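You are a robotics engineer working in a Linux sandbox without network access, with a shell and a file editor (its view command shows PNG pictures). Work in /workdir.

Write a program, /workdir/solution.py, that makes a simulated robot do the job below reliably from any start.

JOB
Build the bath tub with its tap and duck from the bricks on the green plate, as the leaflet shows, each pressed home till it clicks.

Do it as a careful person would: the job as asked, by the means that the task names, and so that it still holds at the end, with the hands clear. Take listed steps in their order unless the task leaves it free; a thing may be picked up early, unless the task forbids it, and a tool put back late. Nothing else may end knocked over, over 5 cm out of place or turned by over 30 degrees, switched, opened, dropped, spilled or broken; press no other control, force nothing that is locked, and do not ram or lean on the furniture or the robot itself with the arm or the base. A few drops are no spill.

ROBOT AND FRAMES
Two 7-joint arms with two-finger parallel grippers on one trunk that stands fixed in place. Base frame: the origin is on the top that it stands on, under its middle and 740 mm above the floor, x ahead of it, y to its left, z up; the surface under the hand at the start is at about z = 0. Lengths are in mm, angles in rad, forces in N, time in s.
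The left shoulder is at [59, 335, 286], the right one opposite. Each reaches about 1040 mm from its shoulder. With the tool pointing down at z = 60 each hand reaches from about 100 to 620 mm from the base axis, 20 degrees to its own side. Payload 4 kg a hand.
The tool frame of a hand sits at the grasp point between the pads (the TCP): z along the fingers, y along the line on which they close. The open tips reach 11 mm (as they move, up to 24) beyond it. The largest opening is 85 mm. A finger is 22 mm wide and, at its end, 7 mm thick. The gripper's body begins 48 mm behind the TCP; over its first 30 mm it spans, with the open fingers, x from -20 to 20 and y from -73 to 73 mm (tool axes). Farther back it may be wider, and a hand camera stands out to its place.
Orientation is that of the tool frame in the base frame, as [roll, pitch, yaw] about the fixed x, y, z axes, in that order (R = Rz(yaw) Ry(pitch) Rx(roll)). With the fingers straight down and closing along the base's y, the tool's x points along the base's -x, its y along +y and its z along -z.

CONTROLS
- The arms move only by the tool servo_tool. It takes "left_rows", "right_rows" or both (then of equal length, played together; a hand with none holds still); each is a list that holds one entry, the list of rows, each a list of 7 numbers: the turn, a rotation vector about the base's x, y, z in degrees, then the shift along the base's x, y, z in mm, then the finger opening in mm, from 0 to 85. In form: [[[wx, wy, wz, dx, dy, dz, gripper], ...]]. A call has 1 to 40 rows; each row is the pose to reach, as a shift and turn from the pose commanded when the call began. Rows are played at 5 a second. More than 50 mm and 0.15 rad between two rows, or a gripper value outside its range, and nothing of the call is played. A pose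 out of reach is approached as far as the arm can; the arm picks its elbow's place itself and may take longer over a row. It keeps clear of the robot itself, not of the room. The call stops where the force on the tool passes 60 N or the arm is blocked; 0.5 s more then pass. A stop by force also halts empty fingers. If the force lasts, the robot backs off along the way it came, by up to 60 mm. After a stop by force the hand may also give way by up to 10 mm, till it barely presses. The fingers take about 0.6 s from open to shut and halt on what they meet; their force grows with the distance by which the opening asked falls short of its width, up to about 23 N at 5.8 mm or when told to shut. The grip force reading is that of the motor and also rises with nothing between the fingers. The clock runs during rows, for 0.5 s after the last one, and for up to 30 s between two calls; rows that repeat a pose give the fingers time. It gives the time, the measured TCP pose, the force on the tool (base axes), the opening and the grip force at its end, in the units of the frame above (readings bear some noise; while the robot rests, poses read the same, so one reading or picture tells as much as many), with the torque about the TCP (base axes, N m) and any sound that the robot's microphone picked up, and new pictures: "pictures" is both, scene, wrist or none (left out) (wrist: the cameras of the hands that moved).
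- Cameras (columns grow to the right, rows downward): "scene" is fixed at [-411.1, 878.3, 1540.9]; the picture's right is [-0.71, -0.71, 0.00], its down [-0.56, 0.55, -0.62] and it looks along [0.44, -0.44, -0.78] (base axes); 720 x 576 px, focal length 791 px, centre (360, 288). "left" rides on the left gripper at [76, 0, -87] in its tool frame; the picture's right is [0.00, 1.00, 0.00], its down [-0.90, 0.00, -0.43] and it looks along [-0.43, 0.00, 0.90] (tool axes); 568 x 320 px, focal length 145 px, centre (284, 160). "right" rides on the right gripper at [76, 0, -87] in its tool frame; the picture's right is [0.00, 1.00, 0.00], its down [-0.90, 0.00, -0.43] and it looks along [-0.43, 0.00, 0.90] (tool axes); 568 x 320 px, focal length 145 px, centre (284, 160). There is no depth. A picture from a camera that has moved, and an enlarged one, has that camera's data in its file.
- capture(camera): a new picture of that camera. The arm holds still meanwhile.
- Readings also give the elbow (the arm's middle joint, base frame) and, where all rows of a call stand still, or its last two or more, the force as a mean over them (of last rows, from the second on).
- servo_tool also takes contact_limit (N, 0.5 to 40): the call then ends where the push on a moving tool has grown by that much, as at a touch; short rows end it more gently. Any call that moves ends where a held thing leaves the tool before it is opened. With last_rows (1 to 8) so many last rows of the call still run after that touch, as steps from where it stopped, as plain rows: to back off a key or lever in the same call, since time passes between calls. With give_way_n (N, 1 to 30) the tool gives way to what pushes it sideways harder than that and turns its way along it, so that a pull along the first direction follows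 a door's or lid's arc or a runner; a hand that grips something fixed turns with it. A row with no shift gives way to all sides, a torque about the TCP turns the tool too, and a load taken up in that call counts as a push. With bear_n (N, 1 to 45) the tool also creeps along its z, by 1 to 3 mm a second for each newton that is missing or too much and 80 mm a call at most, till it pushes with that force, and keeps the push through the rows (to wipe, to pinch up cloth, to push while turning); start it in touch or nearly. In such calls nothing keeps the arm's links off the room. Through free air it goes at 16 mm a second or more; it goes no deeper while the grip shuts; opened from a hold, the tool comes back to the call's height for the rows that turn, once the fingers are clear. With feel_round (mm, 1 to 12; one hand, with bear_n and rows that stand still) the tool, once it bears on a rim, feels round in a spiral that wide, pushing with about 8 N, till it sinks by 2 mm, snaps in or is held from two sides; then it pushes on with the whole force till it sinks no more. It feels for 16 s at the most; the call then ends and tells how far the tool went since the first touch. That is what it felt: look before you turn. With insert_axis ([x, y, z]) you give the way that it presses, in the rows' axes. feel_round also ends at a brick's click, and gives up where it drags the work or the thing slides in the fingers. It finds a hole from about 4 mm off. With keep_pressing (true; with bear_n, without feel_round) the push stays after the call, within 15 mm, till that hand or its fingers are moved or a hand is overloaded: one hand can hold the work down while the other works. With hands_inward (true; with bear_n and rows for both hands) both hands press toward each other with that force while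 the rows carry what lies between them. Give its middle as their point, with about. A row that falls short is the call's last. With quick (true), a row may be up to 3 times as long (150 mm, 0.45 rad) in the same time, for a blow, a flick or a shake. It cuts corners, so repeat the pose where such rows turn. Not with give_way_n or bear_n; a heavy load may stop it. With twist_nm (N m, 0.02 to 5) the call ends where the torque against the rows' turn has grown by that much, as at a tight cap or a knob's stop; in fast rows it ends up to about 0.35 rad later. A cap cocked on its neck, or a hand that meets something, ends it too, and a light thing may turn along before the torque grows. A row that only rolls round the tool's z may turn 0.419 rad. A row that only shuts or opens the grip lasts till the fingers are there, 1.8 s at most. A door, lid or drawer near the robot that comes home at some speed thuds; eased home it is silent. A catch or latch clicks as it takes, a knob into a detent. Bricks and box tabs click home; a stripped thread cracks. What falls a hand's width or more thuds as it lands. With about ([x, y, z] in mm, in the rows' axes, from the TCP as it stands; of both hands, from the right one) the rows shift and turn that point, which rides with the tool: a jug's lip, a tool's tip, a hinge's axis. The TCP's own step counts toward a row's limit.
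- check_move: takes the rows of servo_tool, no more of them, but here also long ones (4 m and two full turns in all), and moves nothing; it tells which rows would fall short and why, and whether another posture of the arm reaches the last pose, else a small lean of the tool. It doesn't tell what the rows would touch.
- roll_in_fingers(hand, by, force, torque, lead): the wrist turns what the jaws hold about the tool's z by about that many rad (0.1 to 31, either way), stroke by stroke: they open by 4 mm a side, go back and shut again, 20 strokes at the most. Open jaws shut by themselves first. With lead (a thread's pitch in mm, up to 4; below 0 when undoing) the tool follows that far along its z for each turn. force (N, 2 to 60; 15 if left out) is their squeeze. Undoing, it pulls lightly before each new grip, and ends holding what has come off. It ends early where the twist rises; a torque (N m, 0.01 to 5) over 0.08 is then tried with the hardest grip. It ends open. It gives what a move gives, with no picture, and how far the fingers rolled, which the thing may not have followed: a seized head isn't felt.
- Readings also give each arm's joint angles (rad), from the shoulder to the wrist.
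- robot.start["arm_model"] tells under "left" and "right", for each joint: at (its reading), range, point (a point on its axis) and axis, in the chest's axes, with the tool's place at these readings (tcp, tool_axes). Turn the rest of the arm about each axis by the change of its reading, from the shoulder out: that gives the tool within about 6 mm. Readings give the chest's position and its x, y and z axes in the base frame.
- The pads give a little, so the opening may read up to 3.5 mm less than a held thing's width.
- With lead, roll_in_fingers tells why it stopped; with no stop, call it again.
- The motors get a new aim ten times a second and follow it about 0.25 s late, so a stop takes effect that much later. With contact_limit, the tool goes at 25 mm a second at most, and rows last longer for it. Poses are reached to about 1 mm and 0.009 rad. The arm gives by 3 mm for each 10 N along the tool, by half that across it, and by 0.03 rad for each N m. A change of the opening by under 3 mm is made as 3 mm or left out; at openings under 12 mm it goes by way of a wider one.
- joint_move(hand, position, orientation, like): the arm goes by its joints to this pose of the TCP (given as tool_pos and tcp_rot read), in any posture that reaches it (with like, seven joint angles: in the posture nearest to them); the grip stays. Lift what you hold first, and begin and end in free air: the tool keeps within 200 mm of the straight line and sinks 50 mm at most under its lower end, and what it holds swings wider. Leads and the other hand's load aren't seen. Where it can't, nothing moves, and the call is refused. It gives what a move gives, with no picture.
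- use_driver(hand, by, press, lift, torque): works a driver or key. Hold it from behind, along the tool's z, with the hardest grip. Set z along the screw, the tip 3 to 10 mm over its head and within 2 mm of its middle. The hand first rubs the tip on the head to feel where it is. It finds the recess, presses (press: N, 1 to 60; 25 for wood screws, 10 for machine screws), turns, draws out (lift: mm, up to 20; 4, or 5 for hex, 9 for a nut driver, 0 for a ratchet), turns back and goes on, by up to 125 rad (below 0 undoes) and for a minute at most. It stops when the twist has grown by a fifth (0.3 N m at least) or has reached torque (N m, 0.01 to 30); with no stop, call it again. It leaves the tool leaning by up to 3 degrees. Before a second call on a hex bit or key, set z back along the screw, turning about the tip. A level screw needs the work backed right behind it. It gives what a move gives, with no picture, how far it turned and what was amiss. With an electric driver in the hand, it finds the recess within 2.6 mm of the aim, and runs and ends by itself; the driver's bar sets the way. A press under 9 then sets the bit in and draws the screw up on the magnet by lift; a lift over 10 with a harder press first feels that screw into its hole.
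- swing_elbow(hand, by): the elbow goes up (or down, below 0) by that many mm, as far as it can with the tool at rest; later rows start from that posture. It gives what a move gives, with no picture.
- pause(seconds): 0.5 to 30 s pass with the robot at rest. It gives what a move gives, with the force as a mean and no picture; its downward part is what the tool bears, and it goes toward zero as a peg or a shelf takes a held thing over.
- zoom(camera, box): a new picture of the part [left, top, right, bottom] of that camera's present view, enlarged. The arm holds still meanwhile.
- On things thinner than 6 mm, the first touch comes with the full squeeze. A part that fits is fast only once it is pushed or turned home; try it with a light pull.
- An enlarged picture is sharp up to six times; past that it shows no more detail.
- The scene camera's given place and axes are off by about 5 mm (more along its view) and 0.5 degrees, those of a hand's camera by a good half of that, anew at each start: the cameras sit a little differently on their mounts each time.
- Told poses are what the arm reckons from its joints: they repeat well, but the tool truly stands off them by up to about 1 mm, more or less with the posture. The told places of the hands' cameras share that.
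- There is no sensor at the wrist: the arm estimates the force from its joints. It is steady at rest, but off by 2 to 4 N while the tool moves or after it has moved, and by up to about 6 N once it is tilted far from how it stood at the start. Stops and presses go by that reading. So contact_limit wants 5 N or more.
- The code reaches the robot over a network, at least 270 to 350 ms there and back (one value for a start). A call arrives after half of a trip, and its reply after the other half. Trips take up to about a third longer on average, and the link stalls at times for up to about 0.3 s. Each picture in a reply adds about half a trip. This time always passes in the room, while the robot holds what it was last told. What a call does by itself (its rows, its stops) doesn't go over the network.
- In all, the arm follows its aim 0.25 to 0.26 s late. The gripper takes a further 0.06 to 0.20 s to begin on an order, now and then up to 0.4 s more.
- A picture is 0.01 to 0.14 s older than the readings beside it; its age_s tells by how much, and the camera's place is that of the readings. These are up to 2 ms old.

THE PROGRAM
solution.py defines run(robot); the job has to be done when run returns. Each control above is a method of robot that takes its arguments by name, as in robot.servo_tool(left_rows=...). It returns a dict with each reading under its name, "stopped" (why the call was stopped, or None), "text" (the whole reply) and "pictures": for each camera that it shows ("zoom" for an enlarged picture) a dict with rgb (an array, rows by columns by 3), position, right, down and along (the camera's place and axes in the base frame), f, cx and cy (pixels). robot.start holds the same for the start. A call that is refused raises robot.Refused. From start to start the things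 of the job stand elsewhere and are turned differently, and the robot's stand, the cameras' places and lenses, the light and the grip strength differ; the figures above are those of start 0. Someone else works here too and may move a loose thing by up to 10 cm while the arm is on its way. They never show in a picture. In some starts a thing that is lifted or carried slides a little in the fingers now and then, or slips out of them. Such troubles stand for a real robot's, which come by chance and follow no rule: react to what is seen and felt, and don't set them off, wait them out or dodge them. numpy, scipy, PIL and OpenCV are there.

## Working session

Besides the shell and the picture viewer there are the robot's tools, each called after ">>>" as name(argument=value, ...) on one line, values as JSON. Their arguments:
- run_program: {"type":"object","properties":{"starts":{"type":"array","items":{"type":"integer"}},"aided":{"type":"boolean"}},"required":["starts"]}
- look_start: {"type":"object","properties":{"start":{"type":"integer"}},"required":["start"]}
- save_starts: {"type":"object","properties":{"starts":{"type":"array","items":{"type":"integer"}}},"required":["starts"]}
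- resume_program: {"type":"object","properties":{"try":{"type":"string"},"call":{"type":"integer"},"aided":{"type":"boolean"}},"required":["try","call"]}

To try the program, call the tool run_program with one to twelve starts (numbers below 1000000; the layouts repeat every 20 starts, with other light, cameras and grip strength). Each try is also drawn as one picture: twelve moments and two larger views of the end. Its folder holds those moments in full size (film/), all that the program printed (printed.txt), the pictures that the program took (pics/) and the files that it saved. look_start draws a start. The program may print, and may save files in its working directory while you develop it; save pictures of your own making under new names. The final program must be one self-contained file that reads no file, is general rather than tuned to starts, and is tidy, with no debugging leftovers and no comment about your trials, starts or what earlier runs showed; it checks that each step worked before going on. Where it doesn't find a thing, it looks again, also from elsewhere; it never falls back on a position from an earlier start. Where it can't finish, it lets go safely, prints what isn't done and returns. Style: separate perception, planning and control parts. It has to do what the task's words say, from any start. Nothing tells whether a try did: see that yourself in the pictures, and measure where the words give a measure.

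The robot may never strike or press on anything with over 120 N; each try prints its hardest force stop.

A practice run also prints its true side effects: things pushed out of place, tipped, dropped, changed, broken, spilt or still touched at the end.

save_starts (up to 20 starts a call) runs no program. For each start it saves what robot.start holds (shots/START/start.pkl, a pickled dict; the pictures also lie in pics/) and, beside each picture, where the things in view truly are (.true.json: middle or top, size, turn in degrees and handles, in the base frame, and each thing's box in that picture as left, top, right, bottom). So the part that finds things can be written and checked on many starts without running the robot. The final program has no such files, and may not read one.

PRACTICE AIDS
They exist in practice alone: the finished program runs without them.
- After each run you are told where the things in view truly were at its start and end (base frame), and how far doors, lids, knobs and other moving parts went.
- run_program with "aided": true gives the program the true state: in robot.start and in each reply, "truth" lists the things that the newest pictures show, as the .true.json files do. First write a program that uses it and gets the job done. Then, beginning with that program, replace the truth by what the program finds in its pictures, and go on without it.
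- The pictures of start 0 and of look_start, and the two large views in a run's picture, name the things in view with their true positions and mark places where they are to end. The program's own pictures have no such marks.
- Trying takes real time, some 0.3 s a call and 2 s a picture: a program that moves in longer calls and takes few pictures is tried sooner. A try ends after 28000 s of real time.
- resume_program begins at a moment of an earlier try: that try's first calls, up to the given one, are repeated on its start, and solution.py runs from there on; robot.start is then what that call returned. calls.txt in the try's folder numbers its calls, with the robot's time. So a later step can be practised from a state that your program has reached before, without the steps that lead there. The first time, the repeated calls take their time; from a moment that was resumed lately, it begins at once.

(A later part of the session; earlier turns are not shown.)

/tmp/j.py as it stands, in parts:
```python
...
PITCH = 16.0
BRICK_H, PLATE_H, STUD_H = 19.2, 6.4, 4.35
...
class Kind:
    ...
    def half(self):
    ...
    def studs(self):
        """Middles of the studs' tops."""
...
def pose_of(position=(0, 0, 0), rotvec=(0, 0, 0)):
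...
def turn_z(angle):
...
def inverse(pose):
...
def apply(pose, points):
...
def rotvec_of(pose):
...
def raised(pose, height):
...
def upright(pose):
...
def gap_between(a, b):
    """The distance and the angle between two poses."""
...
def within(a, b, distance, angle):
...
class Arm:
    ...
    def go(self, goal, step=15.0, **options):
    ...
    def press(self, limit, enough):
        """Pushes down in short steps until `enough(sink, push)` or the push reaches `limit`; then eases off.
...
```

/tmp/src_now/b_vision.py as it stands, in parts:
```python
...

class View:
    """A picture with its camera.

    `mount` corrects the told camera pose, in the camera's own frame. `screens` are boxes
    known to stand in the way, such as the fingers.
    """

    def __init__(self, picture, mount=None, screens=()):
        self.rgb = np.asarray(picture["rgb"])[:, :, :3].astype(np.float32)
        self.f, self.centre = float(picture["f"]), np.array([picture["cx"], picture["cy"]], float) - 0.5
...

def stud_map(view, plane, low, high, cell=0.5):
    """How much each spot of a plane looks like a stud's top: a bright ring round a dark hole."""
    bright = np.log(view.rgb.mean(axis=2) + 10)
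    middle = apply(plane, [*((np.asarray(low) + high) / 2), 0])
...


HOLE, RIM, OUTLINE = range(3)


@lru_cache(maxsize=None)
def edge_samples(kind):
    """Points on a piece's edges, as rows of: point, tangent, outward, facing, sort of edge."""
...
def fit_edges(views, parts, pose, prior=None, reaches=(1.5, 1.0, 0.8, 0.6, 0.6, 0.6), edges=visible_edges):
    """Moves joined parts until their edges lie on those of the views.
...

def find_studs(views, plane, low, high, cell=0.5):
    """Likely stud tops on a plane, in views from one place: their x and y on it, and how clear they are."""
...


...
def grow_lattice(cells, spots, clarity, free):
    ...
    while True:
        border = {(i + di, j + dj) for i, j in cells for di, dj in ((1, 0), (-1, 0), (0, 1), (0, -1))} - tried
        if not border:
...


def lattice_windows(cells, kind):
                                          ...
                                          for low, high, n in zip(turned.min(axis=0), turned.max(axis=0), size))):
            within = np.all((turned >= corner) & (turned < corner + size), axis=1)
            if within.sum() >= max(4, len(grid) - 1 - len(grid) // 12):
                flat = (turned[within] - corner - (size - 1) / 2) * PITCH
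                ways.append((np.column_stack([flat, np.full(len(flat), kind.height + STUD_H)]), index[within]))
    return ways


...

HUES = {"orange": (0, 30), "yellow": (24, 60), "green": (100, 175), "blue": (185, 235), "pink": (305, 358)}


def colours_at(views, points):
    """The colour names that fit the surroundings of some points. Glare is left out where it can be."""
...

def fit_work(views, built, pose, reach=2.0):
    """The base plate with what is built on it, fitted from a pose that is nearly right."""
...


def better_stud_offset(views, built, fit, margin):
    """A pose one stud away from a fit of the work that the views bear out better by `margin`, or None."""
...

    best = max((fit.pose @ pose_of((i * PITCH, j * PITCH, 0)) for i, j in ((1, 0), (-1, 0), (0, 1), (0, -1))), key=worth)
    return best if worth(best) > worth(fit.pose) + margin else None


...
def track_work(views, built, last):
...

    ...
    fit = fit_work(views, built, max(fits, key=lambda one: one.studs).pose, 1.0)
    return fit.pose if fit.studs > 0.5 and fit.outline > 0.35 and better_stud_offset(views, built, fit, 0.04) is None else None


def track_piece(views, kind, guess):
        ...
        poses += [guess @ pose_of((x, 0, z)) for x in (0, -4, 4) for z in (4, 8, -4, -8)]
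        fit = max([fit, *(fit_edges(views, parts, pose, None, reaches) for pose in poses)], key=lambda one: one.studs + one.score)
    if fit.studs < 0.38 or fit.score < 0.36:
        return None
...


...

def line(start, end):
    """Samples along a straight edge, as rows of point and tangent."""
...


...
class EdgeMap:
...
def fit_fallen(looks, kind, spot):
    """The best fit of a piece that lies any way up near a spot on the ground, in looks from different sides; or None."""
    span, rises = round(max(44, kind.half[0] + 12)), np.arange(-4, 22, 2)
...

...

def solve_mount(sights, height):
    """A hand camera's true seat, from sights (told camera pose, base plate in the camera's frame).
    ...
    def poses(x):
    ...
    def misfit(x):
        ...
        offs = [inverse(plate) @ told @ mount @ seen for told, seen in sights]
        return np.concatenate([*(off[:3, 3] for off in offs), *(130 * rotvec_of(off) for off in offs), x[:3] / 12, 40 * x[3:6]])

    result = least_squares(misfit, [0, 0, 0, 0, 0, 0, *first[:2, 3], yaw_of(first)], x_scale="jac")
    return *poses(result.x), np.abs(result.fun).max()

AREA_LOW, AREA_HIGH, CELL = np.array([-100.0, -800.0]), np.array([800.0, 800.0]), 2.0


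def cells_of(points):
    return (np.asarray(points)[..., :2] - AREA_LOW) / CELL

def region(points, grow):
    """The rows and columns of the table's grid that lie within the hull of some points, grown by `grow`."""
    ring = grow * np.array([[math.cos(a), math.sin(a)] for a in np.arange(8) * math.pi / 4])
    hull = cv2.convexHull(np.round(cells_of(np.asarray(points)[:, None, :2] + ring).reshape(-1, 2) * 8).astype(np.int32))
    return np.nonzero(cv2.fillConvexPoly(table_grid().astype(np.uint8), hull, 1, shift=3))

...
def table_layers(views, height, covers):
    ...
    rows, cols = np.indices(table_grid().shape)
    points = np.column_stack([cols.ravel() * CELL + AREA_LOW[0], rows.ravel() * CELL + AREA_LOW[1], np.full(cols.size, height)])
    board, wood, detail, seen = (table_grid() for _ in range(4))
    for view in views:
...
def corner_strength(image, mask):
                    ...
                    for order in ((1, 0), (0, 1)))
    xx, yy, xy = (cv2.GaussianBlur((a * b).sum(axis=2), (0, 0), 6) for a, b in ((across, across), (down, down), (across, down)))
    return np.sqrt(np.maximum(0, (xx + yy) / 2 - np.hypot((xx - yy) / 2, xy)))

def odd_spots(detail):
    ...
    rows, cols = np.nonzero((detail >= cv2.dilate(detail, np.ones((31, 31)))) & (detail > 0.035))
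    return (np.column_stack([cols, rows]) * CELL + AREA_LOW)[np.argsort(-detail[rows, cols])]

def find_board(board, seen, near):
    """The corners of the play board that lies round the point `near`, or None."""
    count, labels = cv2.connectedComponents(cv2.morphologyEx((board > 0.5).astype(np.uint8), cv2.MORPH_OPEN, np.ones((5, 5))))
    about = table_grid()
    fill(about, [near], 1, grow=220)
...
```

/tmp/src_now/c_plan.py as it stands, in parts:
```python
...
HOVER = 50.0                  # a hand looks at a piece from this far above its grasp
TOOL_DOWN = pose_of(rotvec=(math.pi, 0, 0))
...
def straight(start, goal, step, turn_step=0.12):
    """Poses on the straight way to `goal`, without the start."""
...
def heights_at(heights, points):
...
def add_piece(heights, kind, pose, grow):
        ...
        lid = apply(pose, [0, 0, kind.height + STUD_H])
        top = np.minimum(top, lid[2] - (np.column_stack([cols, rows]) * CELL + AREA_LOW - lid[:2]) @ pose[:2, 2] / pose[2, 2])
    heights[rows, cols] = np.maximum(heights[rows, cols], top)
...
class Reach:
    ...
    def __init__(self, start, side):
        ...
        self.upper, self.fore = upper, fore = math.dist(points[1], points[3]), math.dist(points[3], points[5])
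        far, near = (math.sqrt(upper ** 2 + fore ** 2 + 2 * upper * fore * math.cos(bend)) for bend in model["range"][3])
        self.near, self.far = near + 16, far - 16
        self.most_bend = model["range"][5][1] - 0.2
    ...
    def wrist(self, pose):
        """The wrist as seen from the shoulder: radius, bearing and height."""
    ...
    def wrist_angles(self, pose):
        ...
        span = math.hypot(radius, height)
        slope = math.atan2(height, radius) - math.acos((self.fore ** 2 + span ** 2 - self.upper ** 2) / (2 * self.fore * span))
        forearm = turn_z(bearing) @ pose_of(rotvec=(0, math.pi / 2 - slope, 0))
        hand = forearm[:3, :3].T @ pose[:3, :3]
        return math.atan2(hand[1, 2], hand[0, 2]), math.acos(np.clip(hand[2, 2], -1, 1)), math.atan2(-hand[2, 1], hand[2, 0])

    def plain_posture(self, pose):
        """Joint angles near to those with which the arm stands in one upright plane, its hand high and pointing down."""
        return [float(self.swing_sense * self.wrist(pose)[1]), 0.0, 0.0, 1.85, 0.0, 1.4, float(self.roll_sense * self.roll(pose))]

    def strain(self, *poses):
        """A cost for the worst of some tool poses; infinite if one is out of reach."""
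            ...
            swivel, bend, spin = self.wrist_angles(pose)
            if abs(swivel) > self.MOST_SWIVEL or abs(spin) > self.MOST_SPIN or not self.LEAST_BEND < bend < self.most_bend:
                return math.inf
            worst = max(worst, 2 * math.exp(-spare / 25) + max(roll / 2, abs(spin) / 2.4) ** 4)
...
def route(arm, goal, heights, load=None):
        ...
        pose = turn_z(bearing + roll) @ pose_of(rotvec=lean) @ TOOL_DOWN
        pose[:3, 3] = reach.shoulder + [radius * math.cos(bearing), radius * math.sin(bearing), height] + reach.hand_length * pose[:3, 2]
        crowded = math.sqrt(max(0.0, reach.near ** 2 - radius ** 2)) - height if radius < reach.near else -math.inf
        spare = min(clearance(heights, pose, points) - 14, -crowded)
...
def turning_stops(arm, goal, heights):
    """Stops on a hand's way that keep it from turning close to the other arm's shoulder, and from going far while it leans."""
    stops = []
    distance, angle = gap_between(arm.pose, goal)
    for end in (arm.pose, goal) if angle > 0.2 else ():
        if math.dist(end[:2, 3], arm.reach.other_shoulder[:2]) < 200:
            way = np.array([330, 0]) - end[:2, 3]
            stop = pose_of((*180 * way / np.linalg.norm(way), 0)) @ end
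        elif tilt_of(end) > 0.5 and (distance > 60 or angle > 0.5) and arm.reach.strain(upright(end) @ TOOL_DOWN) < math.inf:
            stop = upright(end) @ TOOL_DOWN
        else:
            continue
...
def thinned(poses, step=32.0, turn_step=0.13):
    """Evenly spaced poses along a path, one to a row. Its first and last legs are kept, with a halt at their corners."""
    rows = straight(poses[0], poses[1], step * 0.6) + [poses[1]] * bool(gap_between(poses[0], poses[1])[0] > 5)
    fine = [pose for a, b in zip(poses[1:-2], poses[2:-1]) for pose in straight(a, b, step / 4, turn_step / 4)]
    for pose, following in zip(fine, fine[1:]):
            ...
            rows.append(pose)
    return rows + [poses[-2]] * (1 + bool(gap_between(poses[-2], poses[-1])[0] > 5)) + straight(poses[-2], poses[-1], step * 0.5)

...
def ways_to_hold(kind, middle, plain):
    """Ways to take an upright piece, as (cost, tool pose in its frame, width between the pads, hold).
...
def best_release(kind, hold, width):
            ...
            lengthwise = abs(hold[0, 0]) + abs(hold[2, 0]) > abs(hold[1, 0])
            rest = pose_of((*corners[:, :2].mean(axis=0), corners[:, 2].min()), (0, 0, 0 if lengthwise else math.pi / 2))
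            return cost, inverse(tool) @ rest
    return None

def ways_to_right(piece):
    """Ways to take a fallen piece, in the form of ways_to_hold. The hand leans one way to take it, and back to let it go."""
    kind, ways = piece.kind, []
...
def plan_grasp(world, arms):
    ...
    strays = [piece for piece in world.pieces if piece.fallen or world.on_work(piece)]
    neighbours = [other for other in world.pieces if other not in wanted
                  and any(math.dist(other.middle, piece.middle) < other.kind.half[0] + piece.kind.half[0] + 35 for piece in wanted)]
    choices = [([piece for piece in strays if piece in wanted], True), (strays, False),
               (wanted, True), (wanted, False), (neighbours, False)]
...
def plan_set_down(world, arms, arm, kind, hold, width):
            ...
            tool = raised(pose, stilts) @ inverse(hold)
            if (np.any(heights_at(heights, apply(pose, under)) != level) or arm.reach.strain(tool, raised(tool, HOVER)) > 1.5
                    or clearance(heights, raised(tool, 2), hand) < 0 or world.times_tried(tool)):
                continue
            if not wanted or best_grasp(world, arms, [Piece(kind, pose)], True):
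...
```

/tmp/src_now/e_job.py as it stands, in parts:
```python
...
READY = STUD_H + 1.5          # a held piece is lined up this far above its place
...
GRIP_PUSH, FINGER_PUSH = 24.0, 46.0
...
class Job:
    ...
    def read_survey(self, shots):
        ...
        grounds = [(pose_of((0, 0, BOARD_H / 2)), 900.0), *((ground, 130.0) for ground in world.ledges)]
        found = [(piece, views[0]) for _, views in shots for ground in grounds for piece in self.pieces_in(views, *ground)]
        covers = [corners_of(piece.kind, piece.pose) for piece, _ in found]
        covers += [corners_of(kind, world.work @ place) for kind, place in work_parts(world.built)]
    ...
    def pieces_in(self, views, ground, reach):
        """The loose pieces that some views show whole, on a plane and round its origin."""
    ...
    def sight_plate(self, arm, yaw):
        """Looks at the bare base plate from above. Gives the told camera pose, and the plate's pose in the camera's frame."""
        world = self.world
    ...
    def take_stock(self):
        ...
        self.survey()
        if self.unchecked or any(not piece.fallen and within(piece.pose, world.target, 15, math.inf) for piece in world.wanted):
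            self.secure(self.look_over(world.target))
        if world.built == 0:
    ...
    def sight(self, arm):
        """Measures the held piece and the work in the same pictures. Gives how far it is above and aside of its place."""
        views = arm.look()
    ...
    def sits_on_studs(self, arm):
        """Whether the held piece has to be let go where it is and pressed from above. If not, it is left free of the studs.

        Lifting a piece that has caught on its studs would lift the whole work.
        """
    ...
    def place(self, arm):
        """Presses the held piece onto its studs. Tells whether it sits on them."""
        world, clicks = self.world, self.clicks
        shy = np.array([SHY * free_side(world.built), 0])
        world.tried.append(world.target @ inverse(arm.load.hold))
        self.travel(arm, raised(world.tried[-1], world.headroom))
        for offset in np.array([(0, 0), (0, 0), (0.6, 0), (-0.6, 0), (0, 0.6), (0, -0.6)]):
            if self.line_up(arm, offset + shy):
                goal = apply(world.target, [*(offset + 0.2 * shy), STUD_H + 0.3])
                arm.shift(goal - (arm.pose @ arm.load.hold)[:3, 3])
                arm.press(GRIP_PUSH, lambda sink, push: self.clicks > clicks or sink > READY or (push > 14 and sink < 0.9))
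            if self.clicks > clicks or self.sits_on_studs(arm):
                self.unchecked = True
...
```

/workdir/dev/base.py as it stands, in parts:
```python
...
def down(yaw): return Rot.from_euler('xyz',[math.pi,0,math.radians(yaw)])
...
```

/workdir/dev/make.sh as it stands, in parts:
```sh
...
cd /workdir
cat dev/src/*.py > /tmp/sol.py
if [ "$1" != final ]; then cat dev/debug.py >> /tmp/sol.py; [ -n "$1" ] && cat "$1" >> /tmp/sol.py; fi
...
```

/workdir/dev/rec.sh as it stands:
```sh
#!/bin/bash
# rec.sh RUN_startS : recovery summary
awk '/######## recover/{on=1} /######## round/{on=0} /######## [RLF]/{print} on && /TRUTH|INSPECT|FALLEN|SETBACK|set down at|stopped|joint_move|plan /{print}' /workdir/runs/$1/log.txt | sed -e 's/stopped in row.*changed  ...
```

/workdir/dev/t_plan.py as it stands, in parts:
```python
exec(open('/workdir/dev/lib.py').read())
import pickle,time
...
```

```bash
cd /workdir; cat > /tmp/e6.py <<'EOF'
import sys; sys.path.insert(0,'/workdir/dev'); from ed import *
V,P,J='b_vision.py','c_plan.py','e_job.py'
sub(V,'''    best = max((fit.pose @ pose_of((i * PITCH, j * PITCH, 0)) for i, j in ((1, 0), (-1, 0), (0, 1), (0, -1))), key=worth)
''','''    best = max((fit.pose @ pose_of((i * PITCH, j * PITCH, 0)) for i, j in NEIGHBOURS), key=worth)
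''')
sub(V,'''for i, j in cells for di, dj in ((1, 0), (-1, 0), (0, 1), (0, -1))} - tried''','''for i, j in cells for di, dj in NEIGHBOURS} - tried''')
sub(V,'''class View:
''','''HOLE, RIM, OUTLINE = range(3)         # the sorts of edge: a stud's two, and all others
NEIGHBOURS = (1, 0), (-1, 0), (0, 1), (0, -1)
HUES = {"orange": (0, 30), "yellow": (24, 60), "green": (100, 175), "blue": (185, 235), "pink": (305, 358)}
AREA_LOW, AREA_HIGH, CELL = np.array([-100.0, -800.0]), np.array([800.0, 800.0]), 2.0       # the table's grid


class View:
''')
sub(V,'''HOLE, RIM, OUTLINE = range(3)


''','')
sub(V,'''HUES = {"orange": (0, 30), "yellow": (24, 60), "green": (100, 175), "blue": (185, 235), "pink": (305, 358)}


''','')
sub(V,'''AREA_LOW, AREA_HIGH, CELL = np.array([-100.0, -800.0]), np.array([800.0, 800.0]), 2.0


''','''# ---- the table and what is fixed on it

''')
sub(V,'''def stud_map(''','''# ---- fitting pieces to the edges in a picture

def stud_map(''')
# move stud_map next to find_studs
p='/workdir/dev/src/b_vision.py'; s=open(p).read()
i=s.index('def stud_map('); j=s.index('@lru_cache(maxsize=None)\ndef edge_samples'); body=s[i:j]; s=s[:i]+s[j:]
s=s.replace('def find_studs(','# ---- finding upright pieces by their studs\n\n'+body+'def find_studs(')
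s=s.replace('def fit_work(','# ---- the work, and pieces whose place is nearly known\n\ndef fit_work(')
s=s.replace('def line(start, end):','# ---- finding fallen pieces by their edges\n\ndef line(start, end):')
i=s.index('def solve_mount('); j=s.index('# ---- the table and what'); body=s[i:j]; s=s[:i]+s[j:]
s=s.replace('# ---- finding fallen pieces',body+'# ---- finding fallen pieces')
open(p,'w').write(s)
sub(V,'''            within = np.all((turned >= corner) & (turned < corner + size), axis=1)
            if within.sum() >= max(4, len(grid) - 1 - len(grid) // 12):
                flat = (turned[within] - corner - (size - 1) / 2) * PITCH
                ways.append((np.column_stack([flat, np.full(len(flat), kind.height + STUD_H)]), index[within]))
''','''            covered = np.all((turned >= corner) & (turned < corner + size), axis=1)
            if covered.sum() >= max(4, len(grid) - 1 - len(grid) // 12):
                flat = (turned[covered] - corner - (size - 1) / 2) * PITCH
                ways.append((np.column_stack([flat, np.full(len(flat), kind.height + STUD_H)]), index[covered]))
''')
sub(V,'''    return fit.pose if fit.studs > 0.5 and fit.outline > 0.35 and better_stud_offset(views, built, fit, 0.04) is None else None
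''','''    if fit.studs > 0.5 and fit.outline > 0.35 and better_stud_offset(views, built, fit, 0.04) is None:
        return fit.pose
    return None
''')
sub(V,'''        fit = max([fit, *(fit_edges(views, parts, pose, None, reaches) for pose in poses)], key=lambda one: one.studs + one.score)
''','''        fits = [fit, *(fit_edges(views, parts, pose, None, reaches) for pose in poses)]
        fit = max(fits, key=lambda one: one.studs + one.score)
''')
sub(V,'''        return np.concatenate([*(off[:3, 3] for off in offs), *(130 * rotvec_of(off) for off in offs), x[:3] / 12, 40 * x[3:6]])
''','''        return np.concatenate([*(off[:3, 3] for off in offs), *(130 * rotvec_of(off) for off in offs),
                               x[:3] / 12, 40 * x[3:6]])
''')
sub(V,'''    points = np.column_stack([cols.ravel() * CELL + AREA_LOW[0], rows.ravel() * CELL + AREA_LOW[1], np.full(cols.size, height)])
''','''    points = np.column_stack([places_of(rows.ravel(), cols.ravel()), np.full(cols.size, height)])
''')
sub(V,'''def region(points, grow):''','''def places_of(rows, cols):
    return np.column_stack([cols, rows]) * CELL + AREA_LOW


def region(points, grow):''')
sub(V,'''    return (np.column_stack([cols, rows]) * CELL + AREA_LOW)[np.argsort(-detail[rows, cols])]''','''    return places_of(rows, cols)[np.argsort(-detail[rows, cols])]''')
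sub(P,'''lid[2] - (np.column_stack([cols, rows]) * CELL + AREA_LOW - lid[:2]) @''','''lid[2] - (places_of(rows, cols) - lid[:2]) @''')
sub(V,'''    xx, yy, xy = (cv2.GaussianBlur((a * b).sum(axis=2), (0, 0), 6) for a, b in ((across, across), (down, down), (across, down)))
''','''    xx, yy, xy = (cv2.GaussianBlur(part.sum(axis=2), (0, 0), 6) for part in (across ** 2, down ** 2, across * down))
''')
sub(V,'''    count, labels = cv2.connectedComponents(cv2.morphologyEx((board > 0.5).astype(np.uint8), cv2.MORPH_OPEN, np.ones((5, 5))))
''','''    patches = cv2.morphologyEx((board > 0.5).astype(np.uint8), cv2.MORPH_OPEN, np.ones((5, 5)))
    count, labels = cv2.connectedComponents(patches)
''')
sub(V,'''"""The best fit of a piece that lies any way up near a spot on the ground, in looks from different sides; or None."""''',
'''"""The best fit of a piece that lies any way up near a spot on the ground, in looks from several sides; or None."""''')
sub(V,'''    hull = cv2.convexHull(np.round(cells_of(np.asarray(points)[:, None, :2] + ring).reshape(-1, 2) * 8).astype(np.int32))
''','''    cells = cells_of(np.asarray(points)[:, None, :2] + ring).reshape(-1, 2)
    hull = cv2.convexHull(np.round(cells * 8).astype(np.int32))
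''')
sub(P,'''        far, near = (math.sqrt(upper ** 2 + fore ** 2 + 2 * upper * fore * math.cos(bend)) for bend in model["range"][3])
''','''        far, near = np.sqrt(upper ** 2 + fore ** 2 + 2 * upper * fore * np.cos(model["range"][3]))
''')
sub(P,'''        slope = math.atan2(height, radius) - math.acos((self.fore ** 2 + span ** 2 - self.upper ** 2) / (2 * self.fore * span))
        forearm = turn_z(bearing) @ pose_of(rotvec=(0, math.pi / 2 - slope, 0))
        hand = forearm[:3, :3].T @ pose[:3, :3]
        return math.atan2(hand[1, 2], hand[0, 2]), math.acos(np.clip(hand[2, 2], -1, 1)), math.atan2(-hand[2, 1], hand[2, 0])
''','''        dip = math.acos((self.fore ** 2 + span ** 2 - self.upper ** 2) / (2 * self.fore * span))
        forearm = turn_z(bearing) @ pose_of(rotvec=(0, math.pi / 2 - math.atan2(height, radius) + dip, 0))
        hand = forearm[:3, :3].T @ pose[:3, :3]
        swivel, spin = math.atan2(hand[1, 2], hand[0, 2]), math.atan2(-hand[2, 1], hand[2, 0])
        return swivel, math.acos(np.clip(hand[2, 2], -1, 1)), spin
''')
sub(P,'''        """Joint angles near to those with which the arm stands in one upright plane, its hand high and pointing down."""
        return [float(self.swing_sense * self.wrist(pose)[1]), 0.0, 0.0, 1.85, 0.0, 1.4, float(self.roll_sense * self.roll(pose))]
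''','''        """About the joint angles with which the arm stands in one upright plane, its hand high and pointing down."""
        swing, roll = self.swing_sense * self.wrist(pose)[1], self.roll_sense * self.roll(pose)
        return [float(swing), 0.0, 0.0, 1.85, 0.0, 1.4, float(roll)]
''')
sub(P,'''            if abs(swivel) > self.MOST_SWIVEL or abs(spin) > self.MOST_SPIN or not self.LEAST_BEND < bend < self.most_bend:
''','''            if min(self.MOST_SWIVEL - abs(swivel), self.MOST_SPIN - abs(spin),
                   bend - self.LEAST_BEND, self.most_bend - bend) < 0:
''')
sub(P,'''        pose[:3, 3] = reach.shoulder + [radius * math.cos(bearing), radius * math.sin(bearing), height] + reach.hand_length * pose[:3, 2]
''','''        wrist = reach.shoulder + [radius * math.cos(bearing), radius * math.sin(bearing), height]
        pose[:3, 3] = wrist + reach.hand_length * pose[:3, 2]
''')
sub(P,'''    """Stops on a hand's way that keep it from turning close to the other arm's shoulder, and from going far while it leans."""''',
'''    """Stops on a hand's way, so that it neither turns close to the other arm's shoulder nor goes far while it leans."""''')
sub(P,'''    for end in (arm.pose, goal) if angle > 0.2 else ():
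''','''    for end in (arm.pose, goal) if angle > 0.2 else ():
        erect = upright(end) @ TOOL_DOWN
''')
sub(P,'''arm.reach.strain(upright(end) @ TOOL_DOWN) < math.inf:
            stop = upright(end) @ TOOL_DOWN
''','''arm.reach.strain(erect) < math.inf:
            stop = erect
''')
sub(P,'''    """Evenly spaced poses along a path, one to a row. Its first and last legs are kept, with a halt at their corners."""
    rows = straight(poses[0], poses[1], step * 0.6) + [poses[1]] * bool(gap_between(poses[0], poses[1])[0] > 5)
''','''    """Evenly spaced poses along a path, one to a row. Its first and last legs are kept, with a halt at the corner."""
    first_halt, last_halt = (int(gap_between(*leg)[0] > 5) for leg in (poses[:2], poses[-2:]))
    rows = straight(poses[0], poses[1], step * 0.6) + [poses[1]] * first_halt
''')
sub(P,'''[poses[-2]] * (1 + bool(gap_between(poses[-2], poses[-1])[0] > 5)) +''','''[poses[-2]] * (1 + last_halt) +''')
sub(P,'''            rest = pose_of((*corners[:, :2].mean(axis=0), corners[:, 2].min()), (0, 0, 0 if lengthwise else math.pi / 2))
            return cost, inverse(tool) @ rest
''','''            rest = pose_of((*corners[:, :2].mean(axis=0), corners[:, 2].min()))
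            return cost, inverse(tool) @ rest @ turn_z(0 if lengthwise else math.pi / 2)
''')
sub(P,'''    """Ways to take a fallen piece, in the form of ways_to_hold. The hand leans one way to take it, and back to let it go."""''',
'''    """Ways to take a fallen piece, like those of ways_to_hold. The hand leans to take it, and back to let it go."""''')
sub(P,'''    neighbours = [other for other in world.pieces if other not in wanted
                  and any(math.dist(other.middle, piece.middle) < other.kind.half[0] + piece.kind.half[0] + 35 for piece in wanted)]
''','''    neighbours = [other for other in world.pieces if other not in wanted and any(
        math.dist(other.middle, piece.middle) < other.kind.half[0] + piece.kind.half[0] + 35 for piece in wanted)]
''')
sub(P,'''            if (np.any(heights_at(heights, apply(pose, under)) != level) or arm.reach.strain(tool, raised(tool, HOVER)) > 1.5
''','''            if (np.any(heights_at(heights, apply(pose, under)) != level)
                    or arm.reach.strain(tool, raised(tool, HOVER)) > 1.5
''')
sub(J,'''"""Looks at the bare base plate from above. Gives the told camera pose, and the plate's pose in the camera's frame."""''',
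'''"""Looks at the bare base plate from above. Gives the told camera pose, and the plate in the camera's frame."""''')
sub(J,'''        if self.unchecked or any(not piece.fallen and within(piece.pose, world.target, 15, math.inf) for piece in world.wanted):
''','''        if self.unchecked or any(within(piece.pose, world.target, 15, math.inf) and not piece.fallen
                                 for piece in world.wanted):
''')
sub(J,'''        found = [(piece, views[0]) for _, views in shots for ground in grounds for piece in self.pieces_in(views, *ground)]
''','''        found = [(piece, views[0]) for _, views in shots for ground, reach in grounds
                 for piece in self.pieces_in(views, ground, reach)]
''')
sub(J,'''"""Measures the held piece and the work in the same pictures. Gives how far it is above and aside of its place."""''',
'''"""Measures the held piece and the work in the same pictures. Gives how far it is above and beside its place."""''')
sub(J,'''"""Whether the held piece has to be let go where it is and pressed from above. If not, it is left free of the studs.

        Lifting a piece that has caught on its studs would lift the whole work.''','''"""Whether the held piece has to be let go where it is and pressed from above.

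        Lifting a piece that has caught on its studs would lift the whole work. Any other is left free of them.''')
sub(J,'''                arm.press(GRIP_PUSH, lambda sink, push: self.clicks > clicks or sink > READY or (push > 14 and sink < 0.9))
''','''                arm.press(GRIP_PUSH, pressed_enough)
''')
sub(J,'''        world, clicks = self.world, self.clicks
        shy =''','''        world, clicks = self.world, self.clicks

        def pressed_enough(sink, push):
            return self.clicks > clicks or sink > READY or (push > 14 and sink < 0.9)

        shy =''')
EOF
python /tmp/e6.py; awk 'length>120{print FILENAME":"FNR": "$0}' dev/src/*.py | sed 's#dev/src/##'; dev/make.sh dev/x_tumble.py; export OMP_NUM_THREADS=1; timeout 550 python dev/t_plan.py 2>&1 | tail -22 | cut -c1-200
```

```text
2281 solution.py
0 3.3s [] L [L lean9 pink round brick [352, 457]->[410, 160]] L R R L L L [L lean17 light blue 2x4 plate [484, 364]->[390, 220]] R R L R L L R
1 3.1s [] L [L lean9 pink round brick [293, 528]->[390, 220]] L R R R L L R L R [L lean34 grey 2x3 plate [172, 437]->[350, 240]] R L L R
2 2.9s [] L L R L R [R lean9 white 2x4 brick [334, -426]->[350, -240]] L L L L R [L lean43 grey 2x3 plate [169, 277]->[330, 220]] R [L lean9 yellow 2x3 brick [316, 417]->[350, 240]] R L R
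3 3.2s [] L [L lean9 pink round brick [352, 414]->[370, 220]] R R R R [R78 lean9 white 2x4 brick [336, -357]->[370, -220]] L L L R L R R L R
4 4.2s [] L [L lean17 pink round brick [280, 424]->[350, 260]] R R R L [R lean26 white 2x4 brick [217, -408]->[350, -240]] L R [L lean9 light blue 2x4 plate [488, 316]->[410, 200]] L R [R lean9 grey r
5 2.9s [] L L R L R L L L R L [L lean34 grey 2x3 plate [172, 424]->[350, 240]] R [L lean9 yellow 2x3 brick [364, 408]->[350, 240]] R L R
6 3.5s [] L R R L L L L L R [R lean9 grey round brick [303, -367]->[350, -240]] L [R lean17 grey 2x3 plate [158, 315]->[330, 220]] R [L lean9 yellow 2x3 brick [370, 380]->[350, 240]] R L R
7 4.5s [] L [L lean9 pink round brick [361, 337]->[330, 160]] R R R R [R lean9 white 2x4 brick [330, -348]->[330, -220]] L [L lean0 light blue 2x4 plate [477, 338]->[410, 240]] L [L lean9 light blue 2
8 4.0s [] L [L lean9 pink round brick [299, 447]->[330, 200]] R [R lean9 white 2x8 brick [388, -313]->[370, -220]] L L L R L L L [R lean17 grey round brick [297, -361]->[350, -240]] L [R lean9 grey 2x
9 2.9s ['yellow 2x2 brick'] L L R L R R L [L lean0 light blue 2x4 plate [430, 368]->[390, 220]] R R L [L62 lean26 grey 2x3 plate [160, 376]->[330, 220]] R [L lean17 yellow 2x3 brick [274, 441]->[350, 
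10 4.4s [] L [L lean9 pink round brick [351, 390]->[350, 240]] R R L R [R lean9 white 2x4 brick [348, -350]->[350, -240]] L L L R [R lean17 grey round brick [237, -421]->[350, -240]] L [R62 lean9 grey
11 3.5s [] L [L lean9 pink round brick [322, 339]->[390, 220]] L R R L L L L L L R L [R lean9 orange 2x3 plate [358, -356]->[350, -240]] L R
12 4.0s [] R [L lean9 pink round brick [311, 498]->[330, 220]] R R R L [R lean9 white 2x4 brick [360, -341]->[390, -220]] R L [L lean0 light blue 2x4 plate [473, 420]->[390, 220]] R R L [L lean17 grey
13 2.8s ['yellow 2x2 brick'] L L R R L [R lean17 white 2x4 brick [265, -374]->[350, -220]] L R [L78 lean0 light blue 2x4 plate [468, 355]->[410, 200]] L L L R R L NONE
14 4.3s [] L [L lean9 pink round brick [358, 415]->[350, 240]] R R R L [R lean9 white 2x4 brick [349, -347]->[370, -220]] L L L R [R lean26 grey round brick [203, -406]->[350, -240]] L [R62 lean9 grey
15 4.2s [] L [L lean17 pink round brick [266, 410]->[350, 260]] R L R L L L L R [R lean17 grey round brick [282, -370]->[350, -240]] L R [L lean9 yellow 2x3 brick [329, 420]->[350, 240]] R [R62 lean26
16 3.7s [] L [L lean9 pink round brick [318, 421]->[350, 240]] R L R L L L L R L [L62 lean34 grey 2x3 plate [160, 355]->[330, 220]] R [L lean17 yellow 2x3 brick [243, 413]->[350, 240]] R [R lean43 ora
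17 4.5s [] L [L lean9 pink round brick [381, 378]->[350, 240]] R R L41 R [R78 lean9 white 2x4 brick [304, -367]->[350, -240]] L L L R [R lean9 grey round brick [362, -359]->[350, -240]] L [R62 lean9 g
18 3.0s ['grey round brick'] [L lean9 pink round brick [332, 425]->[370, 200]] R L R R L [R lean17 white 2x4 brick [275, -404]->[350, -240]] L L L R NONE R L L R
19 2.8s ['grey round brick'] L L R L R L L [L lean0 light blue 2x4 plate [467, 314]->[410, 200]] L [R lean9 grey round brick [294, -418]->[350, -240]] L NONE R R L R
```

>>> run_program(starts=[102,106,111,112,114], aided=true)

```text
start 102: the program ran to its end; ended at 1730 s after 812 calls; force stops 0; side effects: none; picture: runs/022_start102/film.png
truly, at the start (base frame, mm): green base plate middle [402.0, 40.0, 11.0], turned 163.0 degrees; pink round brick middle [411.0, 426.0, 12.0], turned 24.0 degrees; pink round brick middle [327.0, -159.0, 18.0], turned 141.0 degrees; white two-by-eight brick middle [406.0, -195.0, 18.0], turned 112.0 degrees; white two-by-four brick middle [433.0, 185.0, 18.0], turned 101.0 degrees; white two-by-two brick middle [344.0, 165.0, 18.0], turned 122.0 degrees; white two-by-four brick middle [334.0, -426.0, 12.0], turned -8.0 degrees; light blue two-by-four building plate middle [180.0, -105.0, 5.0], turned -167.0 degrees; light blue two-by-four building plate middle [460.0, 308.0, 11.0], turned 92.0 degrees; grey round brick middle [119.0, 190.0, 12.0], turned -105.0 degrees; grey two-by-three building plate middle [169.0, 277.0, 5.0], turned 41.0 degrees; yellow two-by-three brick middle [316.0, 417.0, 12.0], turned -136.0 degrees; orange two-by-three building plate middle [276.0, -240.0, 11.0], turned -97.0 degrees; yellow two-by-two brick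 middle [242.0, 123.0, 18.0], turned -97.0 degrees; brick tub leaflet middle [628.0, 316.0, 133.0], turned -90.0 degrees; purple t-shirt middle [626.0, -272.0, 31.0], its own corners (two of the hem, then the upper outer ends) [[594.0, -283.0, 9.0], [620.0, -290.0, 1.0], [684.0, -358.0, 1.0], [599.0, -172.0, 2.0]], the middle of its top edge [670.0, -255.0, 2.0], 21% lying open
truly, at the end (base frame, mm): green base plate middle [403.0, 40.0, 11.0], turned 163.0 degrees; pink round brick middle [411.0, 426.0, 12.0], turned 24.0 degrees; pink round brick middle [433.0, -85.0, 18.0], turned 82.0 degrees; white two-by-eight brick middle [407.0, -195.0, 18.0], turned 112.0 degrees; white two-by-four brick middle [433.0, 185.0, 18.0], turned 101.0 degrees; white two-by-two brick middle [344.0, 165.0, 18.0], turned 122.0 degrees; white two-by-four brick middle [334.0, -426.0, 12.0], turned -8.0 degrees; light blue two-by-four building plate middle [180.0, -105.0, 5.0], turned -167.0 degrees; light blue two-by-four building plate middle [460.0, 308.0, 11.0], turned 92.0 degrees; grey round brick middle [269.0, 120.0, 18.0], turned 62.0 degrees; grey round brick middle [231.0, -308.0, 16.0], turned 88.0 degrees; grey two-by-three building plate middle [169.0, 277.0, 5.0], turned 41.0 degrees; yellow two-by-three brick middle [174.0, -182.0, 12.0], turned -171.0 degrees; orange two-by-three building plate middle [276.0, -240.0, 11.0], turned -97.0 degrees; yellow two-by-two brick middle [292.0, -38.0, 18.0], turned -68.0 degrees; brick tub leaflet middle [628.0, 316.0, 133.0], turned -90.0 degrees

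start 106: the program ran to its end; ended at 683 s after 353 calls; force stops 0; side effects: none; picture: runs/022_start106/film.png
truly, at the start (base frame, mm): green base plate middle [406.0, -16.0, 11.0], turned -32.0 degrees; pink round brick middle [292.0, 303.0, 18.0], turned 4.0 degrees; pink round brick middle [198.0, -131.0, 12.0], turned -171.0 degrees; white two-by-eight brick middle [430.0, -278.0, 18.0], turned 165.0 degrees; white two-by-four brick middle [373.0, 161.0, 18.0], turned -107.0 degrees; white two-by-two brick middle [437.0, 199.0, 18.0], turned 74.0 degrees; white two-by-four brick middle [319.0, -280.0, 18.0], turned 87.0 degrees; light blue two-by-four building plate middle [318.0, -186.0, 11.0], turned 91.0 degrees; light blue two-by-four building plate middle [450.0, 309.0, 11.0], turned 91.0 degrees; grey round brick middle [241.0, 137.0, 18.0], turned 134.0 degrees; grey round brick middle [303.0, -367.0, 15.0], turned -21.0 degrees; grey two-by-three building plate middle [158.0, 315.0, 5.0], turned 136.0 degrees; yellow two-by-three brick middle [370.0, 380.0, 15.0], turned -122.0 degrees; orange two-by-three building plate middle [220.0, -285.0, 10.0], turned 33.0 degrees; yellow two-by-two brick middle [200.0, 36.0, 12.0], turned 11.0 degrees; purple t-shirt middle [626.0, -272.0, 31.0], its own corners (two of the hem, then the upper outer ends) [[594.0, -283.0, 9.0], [620.0, -290.0, 1.0], [684.0, -358.0, 1.0], [599.0, -172.0, 2.0]], the middle of its top edge [670.0, -255.0, 2.0], 21% lying open
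truly, at the end (base frame, mm): green base plate middle [406.0, -16.0, 11.0], turned -32.0 degrees; pink round brick middle [292.0, 303.0, 18.0], turned 4.0 degrees; pink round brick middle [120.0, -283.0, 12.0], turned -146.0 degrees; white two-by-eight brick middle [430.0, -278.0, 18.0], turned 165.0 degrees; white two-by-four brick middle [373.0, 161.0, 18.0], turned -107.0 degrees; white two-by-two brick middle [450.0, 181.0, 18.0], turned -105.0 degrees; white two-by-four brick middle [319.0, -280.0, 18.0], turned 87.0 degrees; light blue two-by-four building plate middle [318.0, -186.0, 11.0], turned 91.0 degrees; light blue two-by-four building plate middle [450.0, 309.0, 11.0], turned 91.0 degrees; grey round brick middle [241.0, 137.0, 18.0], turned 134.0 degrees; grey round brick middle [303.0, -367.0, 15.0], turned -21.0 degrees; grey two-by-three building plate middle [158.0, 315.0, 5.0], turned 136.0 degrees; yellow two-by-three brick middle [370.0, 380.0, 15.0], turned -122.0 degrees; orange two-by-three building plate middle [220.0, -285.0, 10.0], turned 33.0 degrees; yellow two-by-two brick middle [200.0, 36.0, 12.0], turned 11.0 degrees; brick tub leaflet middle [622.0, 324.0, 133.0], turned -91.0 degrees

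start 111: the program ran to its end; ended at 951 s after 511 calls; force stops 0; side effects: none; picture: runs/022_start111/film.png
truly, at the start (base frame, mm): green base plate middle [332.0, 2.0, 11.0], turned 31.0 degrees; pink round brick middle [322.0, 339.0, 18.0], turned 14.0 degrees; pink round brick middle [181.0, -128.0, 12.0], turned 77.0 degrees; white two-by-eight brick middle [397.0, -197.0, 18.0], turned 86.0 degrees; white two-by-four brick middle [340.0, 177.0, 18.0], turned -75.0 degrees; white two-by-two brick middle [400.0, 154.0, 18.0], turned 89.0 degrees; white two-by-four brick middle [252.0, -218.0, 18.0], turned -105.0 degrees; light blue two-by-four building plate middle [292.0, -128.0, 11.0], turned 1.0 degrees; light blue two-by-four building plate middle [459.0, 333.0, 11.0], turned 121.0 degrees; grey round brick middle [186.0, -38.0, 12.0], turned -66.0 degrees; grey round brick middle [312.0, -264.0, 18.0], turned -88.0 degrees; grey two-by-three building plate middle [242.0, 299.0, 11.0], turned -129.0 degrees; yellow two-by-three brick middle [403.0, 405.0, 12.0], turned 11.0 degrees; orange two-by-three building plate middle [358.0, -356.0, 11.0], turned 7.0 degrees; yellow two-by-two brick middle [211.0, 135.0, 15.0], turned -68.0 degrees; brick tub leaflet middle [622.0, 337.0, 133.0], turned -92.0 degrees
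truly, at the end (base frame, mm): green base plate middle [332.0, 3.0, 11.0], turned 30.0 degrees; pink round brick middle [291.0, -21.0, 24.0], turned -60.0 degrees; pink round brick middle [374.0, 27.0, 24.0], turned 30.0 degrees; white two-by-eight brick middle [332.0, 3.0, 43.0], turned -150.0 degrees; white two-by-four brick middle [340.0, 177.0, 18.0], turned -74.0 degrees; white two-by-two brick middle [400.0, 154.0, 18.0], turned 89.0 degrees; white two-by-four brick middle [252.0, -218.0, 18.0], turned -105.0 degrees; light blue two-by-four building plate middle [292.0, -128.0, 11.0], turned 1.0 degrees; light blue two-by-four building plate middle [459.0, 333.0, 11.0], turned 121.0 degrees; grey round brick middle [369.0, 241.0, 18.0], turned 53.0 degrees; grey round brick middle [312.0, -264.0, 18.0], turned -88.0 degrees; grey two-by-three building plate middle [242.0, 299.0, 11.0], turned -129.0 degrees; yellow two-by-three brick middle [432.0, -58.0, 18.0], turned 128.0 degrees; orange two-by-three building plate middle [358.0, -356.0, 11.0], turned 6.0 degrees; yellow two-by-two brick middle [449.0, 104.0, 18.0], turned 84.0 degrees; brick tub leaflet middle [622.0, 337.0, 133.0], turned -92.0 degrees

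start 112: the program ran to its end; ended at 2167 s after 1090 calls; force stops 0; side effects: none; picture: runs/022_start112/film.png
truly, at the start (base frame, mm): green base plate middle [354.0, 41.0, 11.0], turned 160.0 degrees; pink round brick middle [311.0, 498.0, 12.0], turned -144.0 degrees; pink round brick middle [332.0, -76.0, 18.0], turned 28.0 degrees; white two-by-eight brick middle [409.0, -169.0, 18.0], turned -101.0 degrees; white two-by-four brick middle [319.0, 295.0, 18.0], turned 92.0 degrees; white two-by-two brick middle [428.0, 223.0, 18.0], turned 130.0 degrees; white two-by-four brick middle [360.0, -341.0, 12.0], turned 0.0 degrees; light blue two-by-four building plate middle [177.0, -138.0, 5.0], turned -83.0 degrees; light blue two-by-four building plate middle [473.0, 420.0, 10.0], turned 12.0 degrees; grey round brick middle [218.0, 294.0, 16.0], turned -9.0 degrees; grey round brick middle [214.0, -356.0, 12.0], turned 44.0 degrees; grey two-by-three building plate middle [192.0, 483.0, 5.0], turned 20.0 degrees; yellow two-by-three brick middle [271.0, 380.0, 18.0], turned -24.0 degrees; orange two-by-three building plate middle [330.0, -239.0, 11.0], turned -178.0 degrees; yellow two-by-two brick middle [234.0, 203.0, 18.0], turned 101.0 degrees; play board middle [360.0, 50.0, 3.0], turned -90.0 degrees
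truly, at the end (base frame, mm): green base plate middle [354.0, 41.0, 11.0], turned 160.0 degrees; pink round brick middle [448.0, 142.0, 18.0], turned 6.0 degrees; pink round brick middle [399.0, 24.0, 24.0], turned 70.0 degrees; white two-by-eight brick middle [409.0, -169.0, 18.0], turned -101.0 degrees; white two-by-four brick middle [331.0, 147.0, 18.0], turned -31.0 degrees; white two-by-two brick middle [408.0, 199.0, 18.0], turned 11.0 degrees; white two-by-four brick middle [360.0, -341.0, 12.0], turned 0.0 degrees; light blue two-by-four building plate middle [177.0, -138.0, 5.0], turned -83.0 degrees; light blue two-by-four building plate middle [473.0, 420.0, 9.0], turned 12.0 degrees; grey round brick middle [162.0, -218.0, 12.0], turned -63.0 degrees; grey round brick middle [214.0, -356.0, 12.0], turned 44.0 degrees; grey two-by-three building plate middle [192.0, 483.0, 5.0], turned 20.0 degrees; yellow two-by-three brick middle [318.0, -386.0, 12.0], turned -118.0 degrees; orange two-by-three building plate middle [330.0, -239.0, 11.0], turned -178.0 degrees; yellow two-by-two brick middle [234.0, 203.0, 18.0], turned 101.0 degrees; play board middle [360.0, 50.0, 3.0], turned -90.0 degrees

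start 114: the program ran to its end; ended at 1704 s after 746 calls; force stops 0; side effects: tub on the floor; picture: runs/022_start114/film.png
truly, at the start (base frame, mm): green base plate middle [401.0, -2.0, 11.0], turned -172.0 degrees; pink round brick middle [358.0, 415.0, 12.0], turned -65.0 degrees; pink round brick middle [219.0, -101.0, 15.0], turned 19.0 degrees; white two-by-eight brick middle [381.0, -214.0, 18.0], turned 92.0 degrees; white two-by-four brick middle [330.0, 165.0, 18.0], turned 88.0 degrees; white two-by-two brick middle [435.0, 223.0, 18.0], turned -14.0 degrees; white two-by-four brick middle [349.0, -347.0, 18.0], turned 119.0 degrees; light blue two-by-four building plate middle [318.0, -186.0, 11.0], turned 91.0 degrees; light blue two-by-four building plate middle [450.0, 309.0, 11.0], turned 91.0 degrees; grey round brick middle [250.0, 87.0, 18.0], turned 42.0 degrees; grey round brick middle [203.0, -406.0, 12.0], turned -95.0 degrees; yellow two-by-three brick middle [268.0, 421.0, 12.0], turned 99.0 degrees; orange two-by-three building plate middle [222.0, -280.0, 11.0], turned 18.0 degrees; yellow two-by-two brick middle [245.0, 140.0, 18.0], turned -77.0 degrees; purple t-shirt middle [626.0, -272.0, 31.0], its own corners (two of the hem, then the upper outer ends) [[594.0, -283.0, 9.0], [620.0, -290.0, 1.0], [684.0, -358.0, 1.0], [599.0, -172.0, 2.0]], the middle of its top edge [670.0, -255.0, 2.0], 21% lying open; brick tub leaflet middle [620.0, 310.0, 133.0], turned -90.0 degrees
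truly, at the end (base frame, mm): green base plate middle [398.0, -4.0, 11.0], turned -172.0 degrees; pink round brick middle [445.0, 3.0, 24.0], turned 8.0 degrees; pink round brick middle [350.0, -10.0, 24.0], turned 8.0 degrees; white two-by-eight brick middle [398.0, -4.0, 43.0], turned 8.0 degrees; white two-by-four brick middle [330.0, 165.0, 18.0], turned 88.0 degrees; white two-by-two brick middle [435.0, 223.0, 18.0], turned -14.0 degrees; white two-by-four brick middle [349.0, -347.0, 18.0], turned 119.0 degrees; light blue two-by-four building plate middle [318.0, -186.0, 11.0], turned 91.0 degrees; light blue two-by-four building plate middle [450.0, 309.0, 11.0], turned 91.0 degrees; grey round brick middle [203.0, -406.0, 12.0], turned -95.0 degrees; grey two-by-three building plate middle [160.0, 285.0, 5.0], turned -114.0 degrees; yellow two-by-three brick middle [268.0, 421.0, 12.0], turned 99.0 degrees; orange two-by-three building plate middle [222.0, -280.0, 11.0], turned 18.0 degrees; yellow two-by-two brick middle [269.0, 120.0, 18.0], turned -14.0 degrees; brick tub leaflet middle [620.0, 310.0, 133.0], turned -90.0 degrees; play board middle [360.0, 0.0, 3.0], turned -90.0 degrees
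```

```bash
cd /workdir; for s in 102 106 111 112 114; do echo "== $s"; grep -h "######## [RLF]" runs/022_start$s/log.txt; done; dev/rec.sh 022_start114 190 | head -70
```

```text
== 102
[263 488s p168] ######## RECOVERED 2
[573 1206s p356] ######## RECOVERED 2
[806 1713s p496] ######## RECOVERED 2
== 106
[190 374s p120] ######## RECOVERED 1
[322 623s p196] ######## RECOVERED 1
[349 666s p212] ######## RECOVERED 0
== 111
[159 249s p78] ######## RECOVERED 0
[391 724s p218] ######## RECOVERED 2
[507 936s p294] ######## RECOVERED 1
== 112
[638 1198s p418] ######## FAILED
[951 1906s p604] ######## RECOVERED 2
[1082 2144s p694] ######## RECOVERED 1
== 114
[271 498s p140] ######## RECOVERED 1
[427 885s p242] ######## LOST 0
[742 1688s p444] ######## LOST 1
[168 330s p64]   . joint_move left [289.2, 269.3, 344.1] yaw-0.0 t0.3 [0.1, -0.2, -0.1, 1.9, -0.0, 1.4, -0.2] 
[171 334s p66] TRUTH [('grey round', [189.0, -164.0, 16.0], 90)]
[205 378s p94]   . joint_move right [300.1, -399.9, 300.2] yaw-51.5 t0.5 [-0.3, -0.1, -0.0, 2.0, 0.0, 1.3, -0.6] 
[236 410s p122] INSPECT [ 186. -164.] for ['grey round']
[243 449s p126]   FALLEN grey round [ 188.7 -162.6   15.1] up [-0.1   1.    0.01] 0.60 room True
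[243 449s p126] plan left grey round at [192.7, -153.9, 15.1] yaw-24.1 t89.6 s0.60 FALLEN w32 direct=False open46 tool [189.0, -165.8, 30.7] yaw-115.1 t11.4
[248 470s p126] set down at [370.0, -160.0, 6.0] yaw-55.1 t0.0
[252 481s p126]   . l 12r [-0.3, 0.2, -20.3] -> [380.6, -152.8, 32.4] yaw-144.9 t50.1 F[ 0.9  1.3 -2.3] o31.5 g21.6 TOUCH
[271 498s p140] ######## RECOVERED 1
[287 559s p142] TRUTH [('grey round', [578.0, -883.0, -724.0], 90)]
[351 627s p198] INSPECT [452. 198.] for ['grey round']
[358 663s p202] INSPECT [346. 126.] for ['grey round']
[365 687s p206] INSPECT [396.  -5.] for ['grey round']
[371 700s p210] INSPECT [460.   3.] for ['grey round']
[378 732s p214] INSPECT [333. -13.] for ['grey round']
[384 754s p218] INSPECT [234. 352.] for ['grey round']
[394 796s p222] INSPECT [294. 394.] for ['grey round']
[402 821s p226] INSPECT [490. 354.] for ['grey round']
[408 836s p230] INSPECT [ 490. -352.] for ['grey round']
[415 855s p234] INSPECT [ 234. -354.] for ['grey round']
[421 870s p238] INSPECT [496. -54.] for ['grey round']
[427 885s p242] ######## LOST 0
[443 931s p244] TRUTH [('grey round', [578.0, -883.0, -724.0], 90), ('yellow 2xtwo bric', [276.0, 120.0, 22.0], 90)]
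[493 994s p286]   . joint_move right [329.0, -190.1, 290.6] yaw33.9 t0.1 [0.1, 0.0, -0.4, 1.9, 0.0, 1.2, 0.1] 
[508 998s p300] INSPECT [278. 124.] for ['grey round', 'yellow 2x2']
[515 1034s p304]   FALLEN yellow 2x2 [273.9 120.5  22.5] up [-0.  1. -0.] 0.63 room True
[515 1034s p304] INSPECT [452. 198.] for ['grey round']
[522 1059s p308] INSPECT [397.  -5.] for ['grey round']
[529 1081s p312] INSPECT [460.   3.] for ['grey round']
[536 1112s p316] INSPECT [333. -14.] for ['grey round']
[542 1134s p320] INSPECT [346. 126.] for ['grey round']
[549 1168s p324] INSPECT [234. 354.] for ['grey round']
[556 1189s p328] INSPECT [294. 394.] for ['grey round']
[562 1204s p332] INSPECT [488. 354.] for ['grey round']
[568 1219s p336] INSPECT [ 490. -350.] for ['grey round']
[575 1238s p340] INSPECT [496. -54.] for ['grey round']
[581 1252s p344] plan right yellow 2x2 at [264.6, 122.9, 22.5] yaw75.8 t90.0 s0.63 FALLEN w32 direct=False open46 tool [282.5, 118.3, 37.9] yaw-14.2 t30.0
[587 1274s p344] set down at [270.0, 120.0, 6.0] yaw75.8 t0.0
[592 1286s p344]   . r 11r [-0.2, -0.1, -19.4] -> [257.9, 123.2, 34.3] yaw-14.2 t40.2 F[-1.5 -0.7  1.9] o31.5 g21.0 TOUCH
[659 1368s p400] INSPECT [452. 198.] for ['grey round']
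[666 1409s p404] INSPECT [346. 126.] for ['grey round']
[674 1437s p408] INSPECT [396.  -5.] for ['grey round']
[680 1453s p412] INSPECT [460.   3.] for ['grey round']
[688 1491s p416] INSPECT [333. -14.] for ['grey round']
[694 1519s p420] INSPECT [292. 394.] for ['grey round']
[702 1558s p424] INSPECT [234. 352.] for ['grey round']
[712 1590s p428] INSPECT [488. 354.] for ['grey round']
[720 1618s p432] INSPECT [ 490. -350.] for ['grey round']
[727 1640s p436] INSPECT [498. -54.] for ['grey round']
[734 1663s p440] INSPECT [ 234. -354.] for ['grey round']
[742 1688s p444] ######## LOST 1
[746 1703s p446] TRUTH [('grey round', [578.0, -883.0, -724.0], 90)]
```

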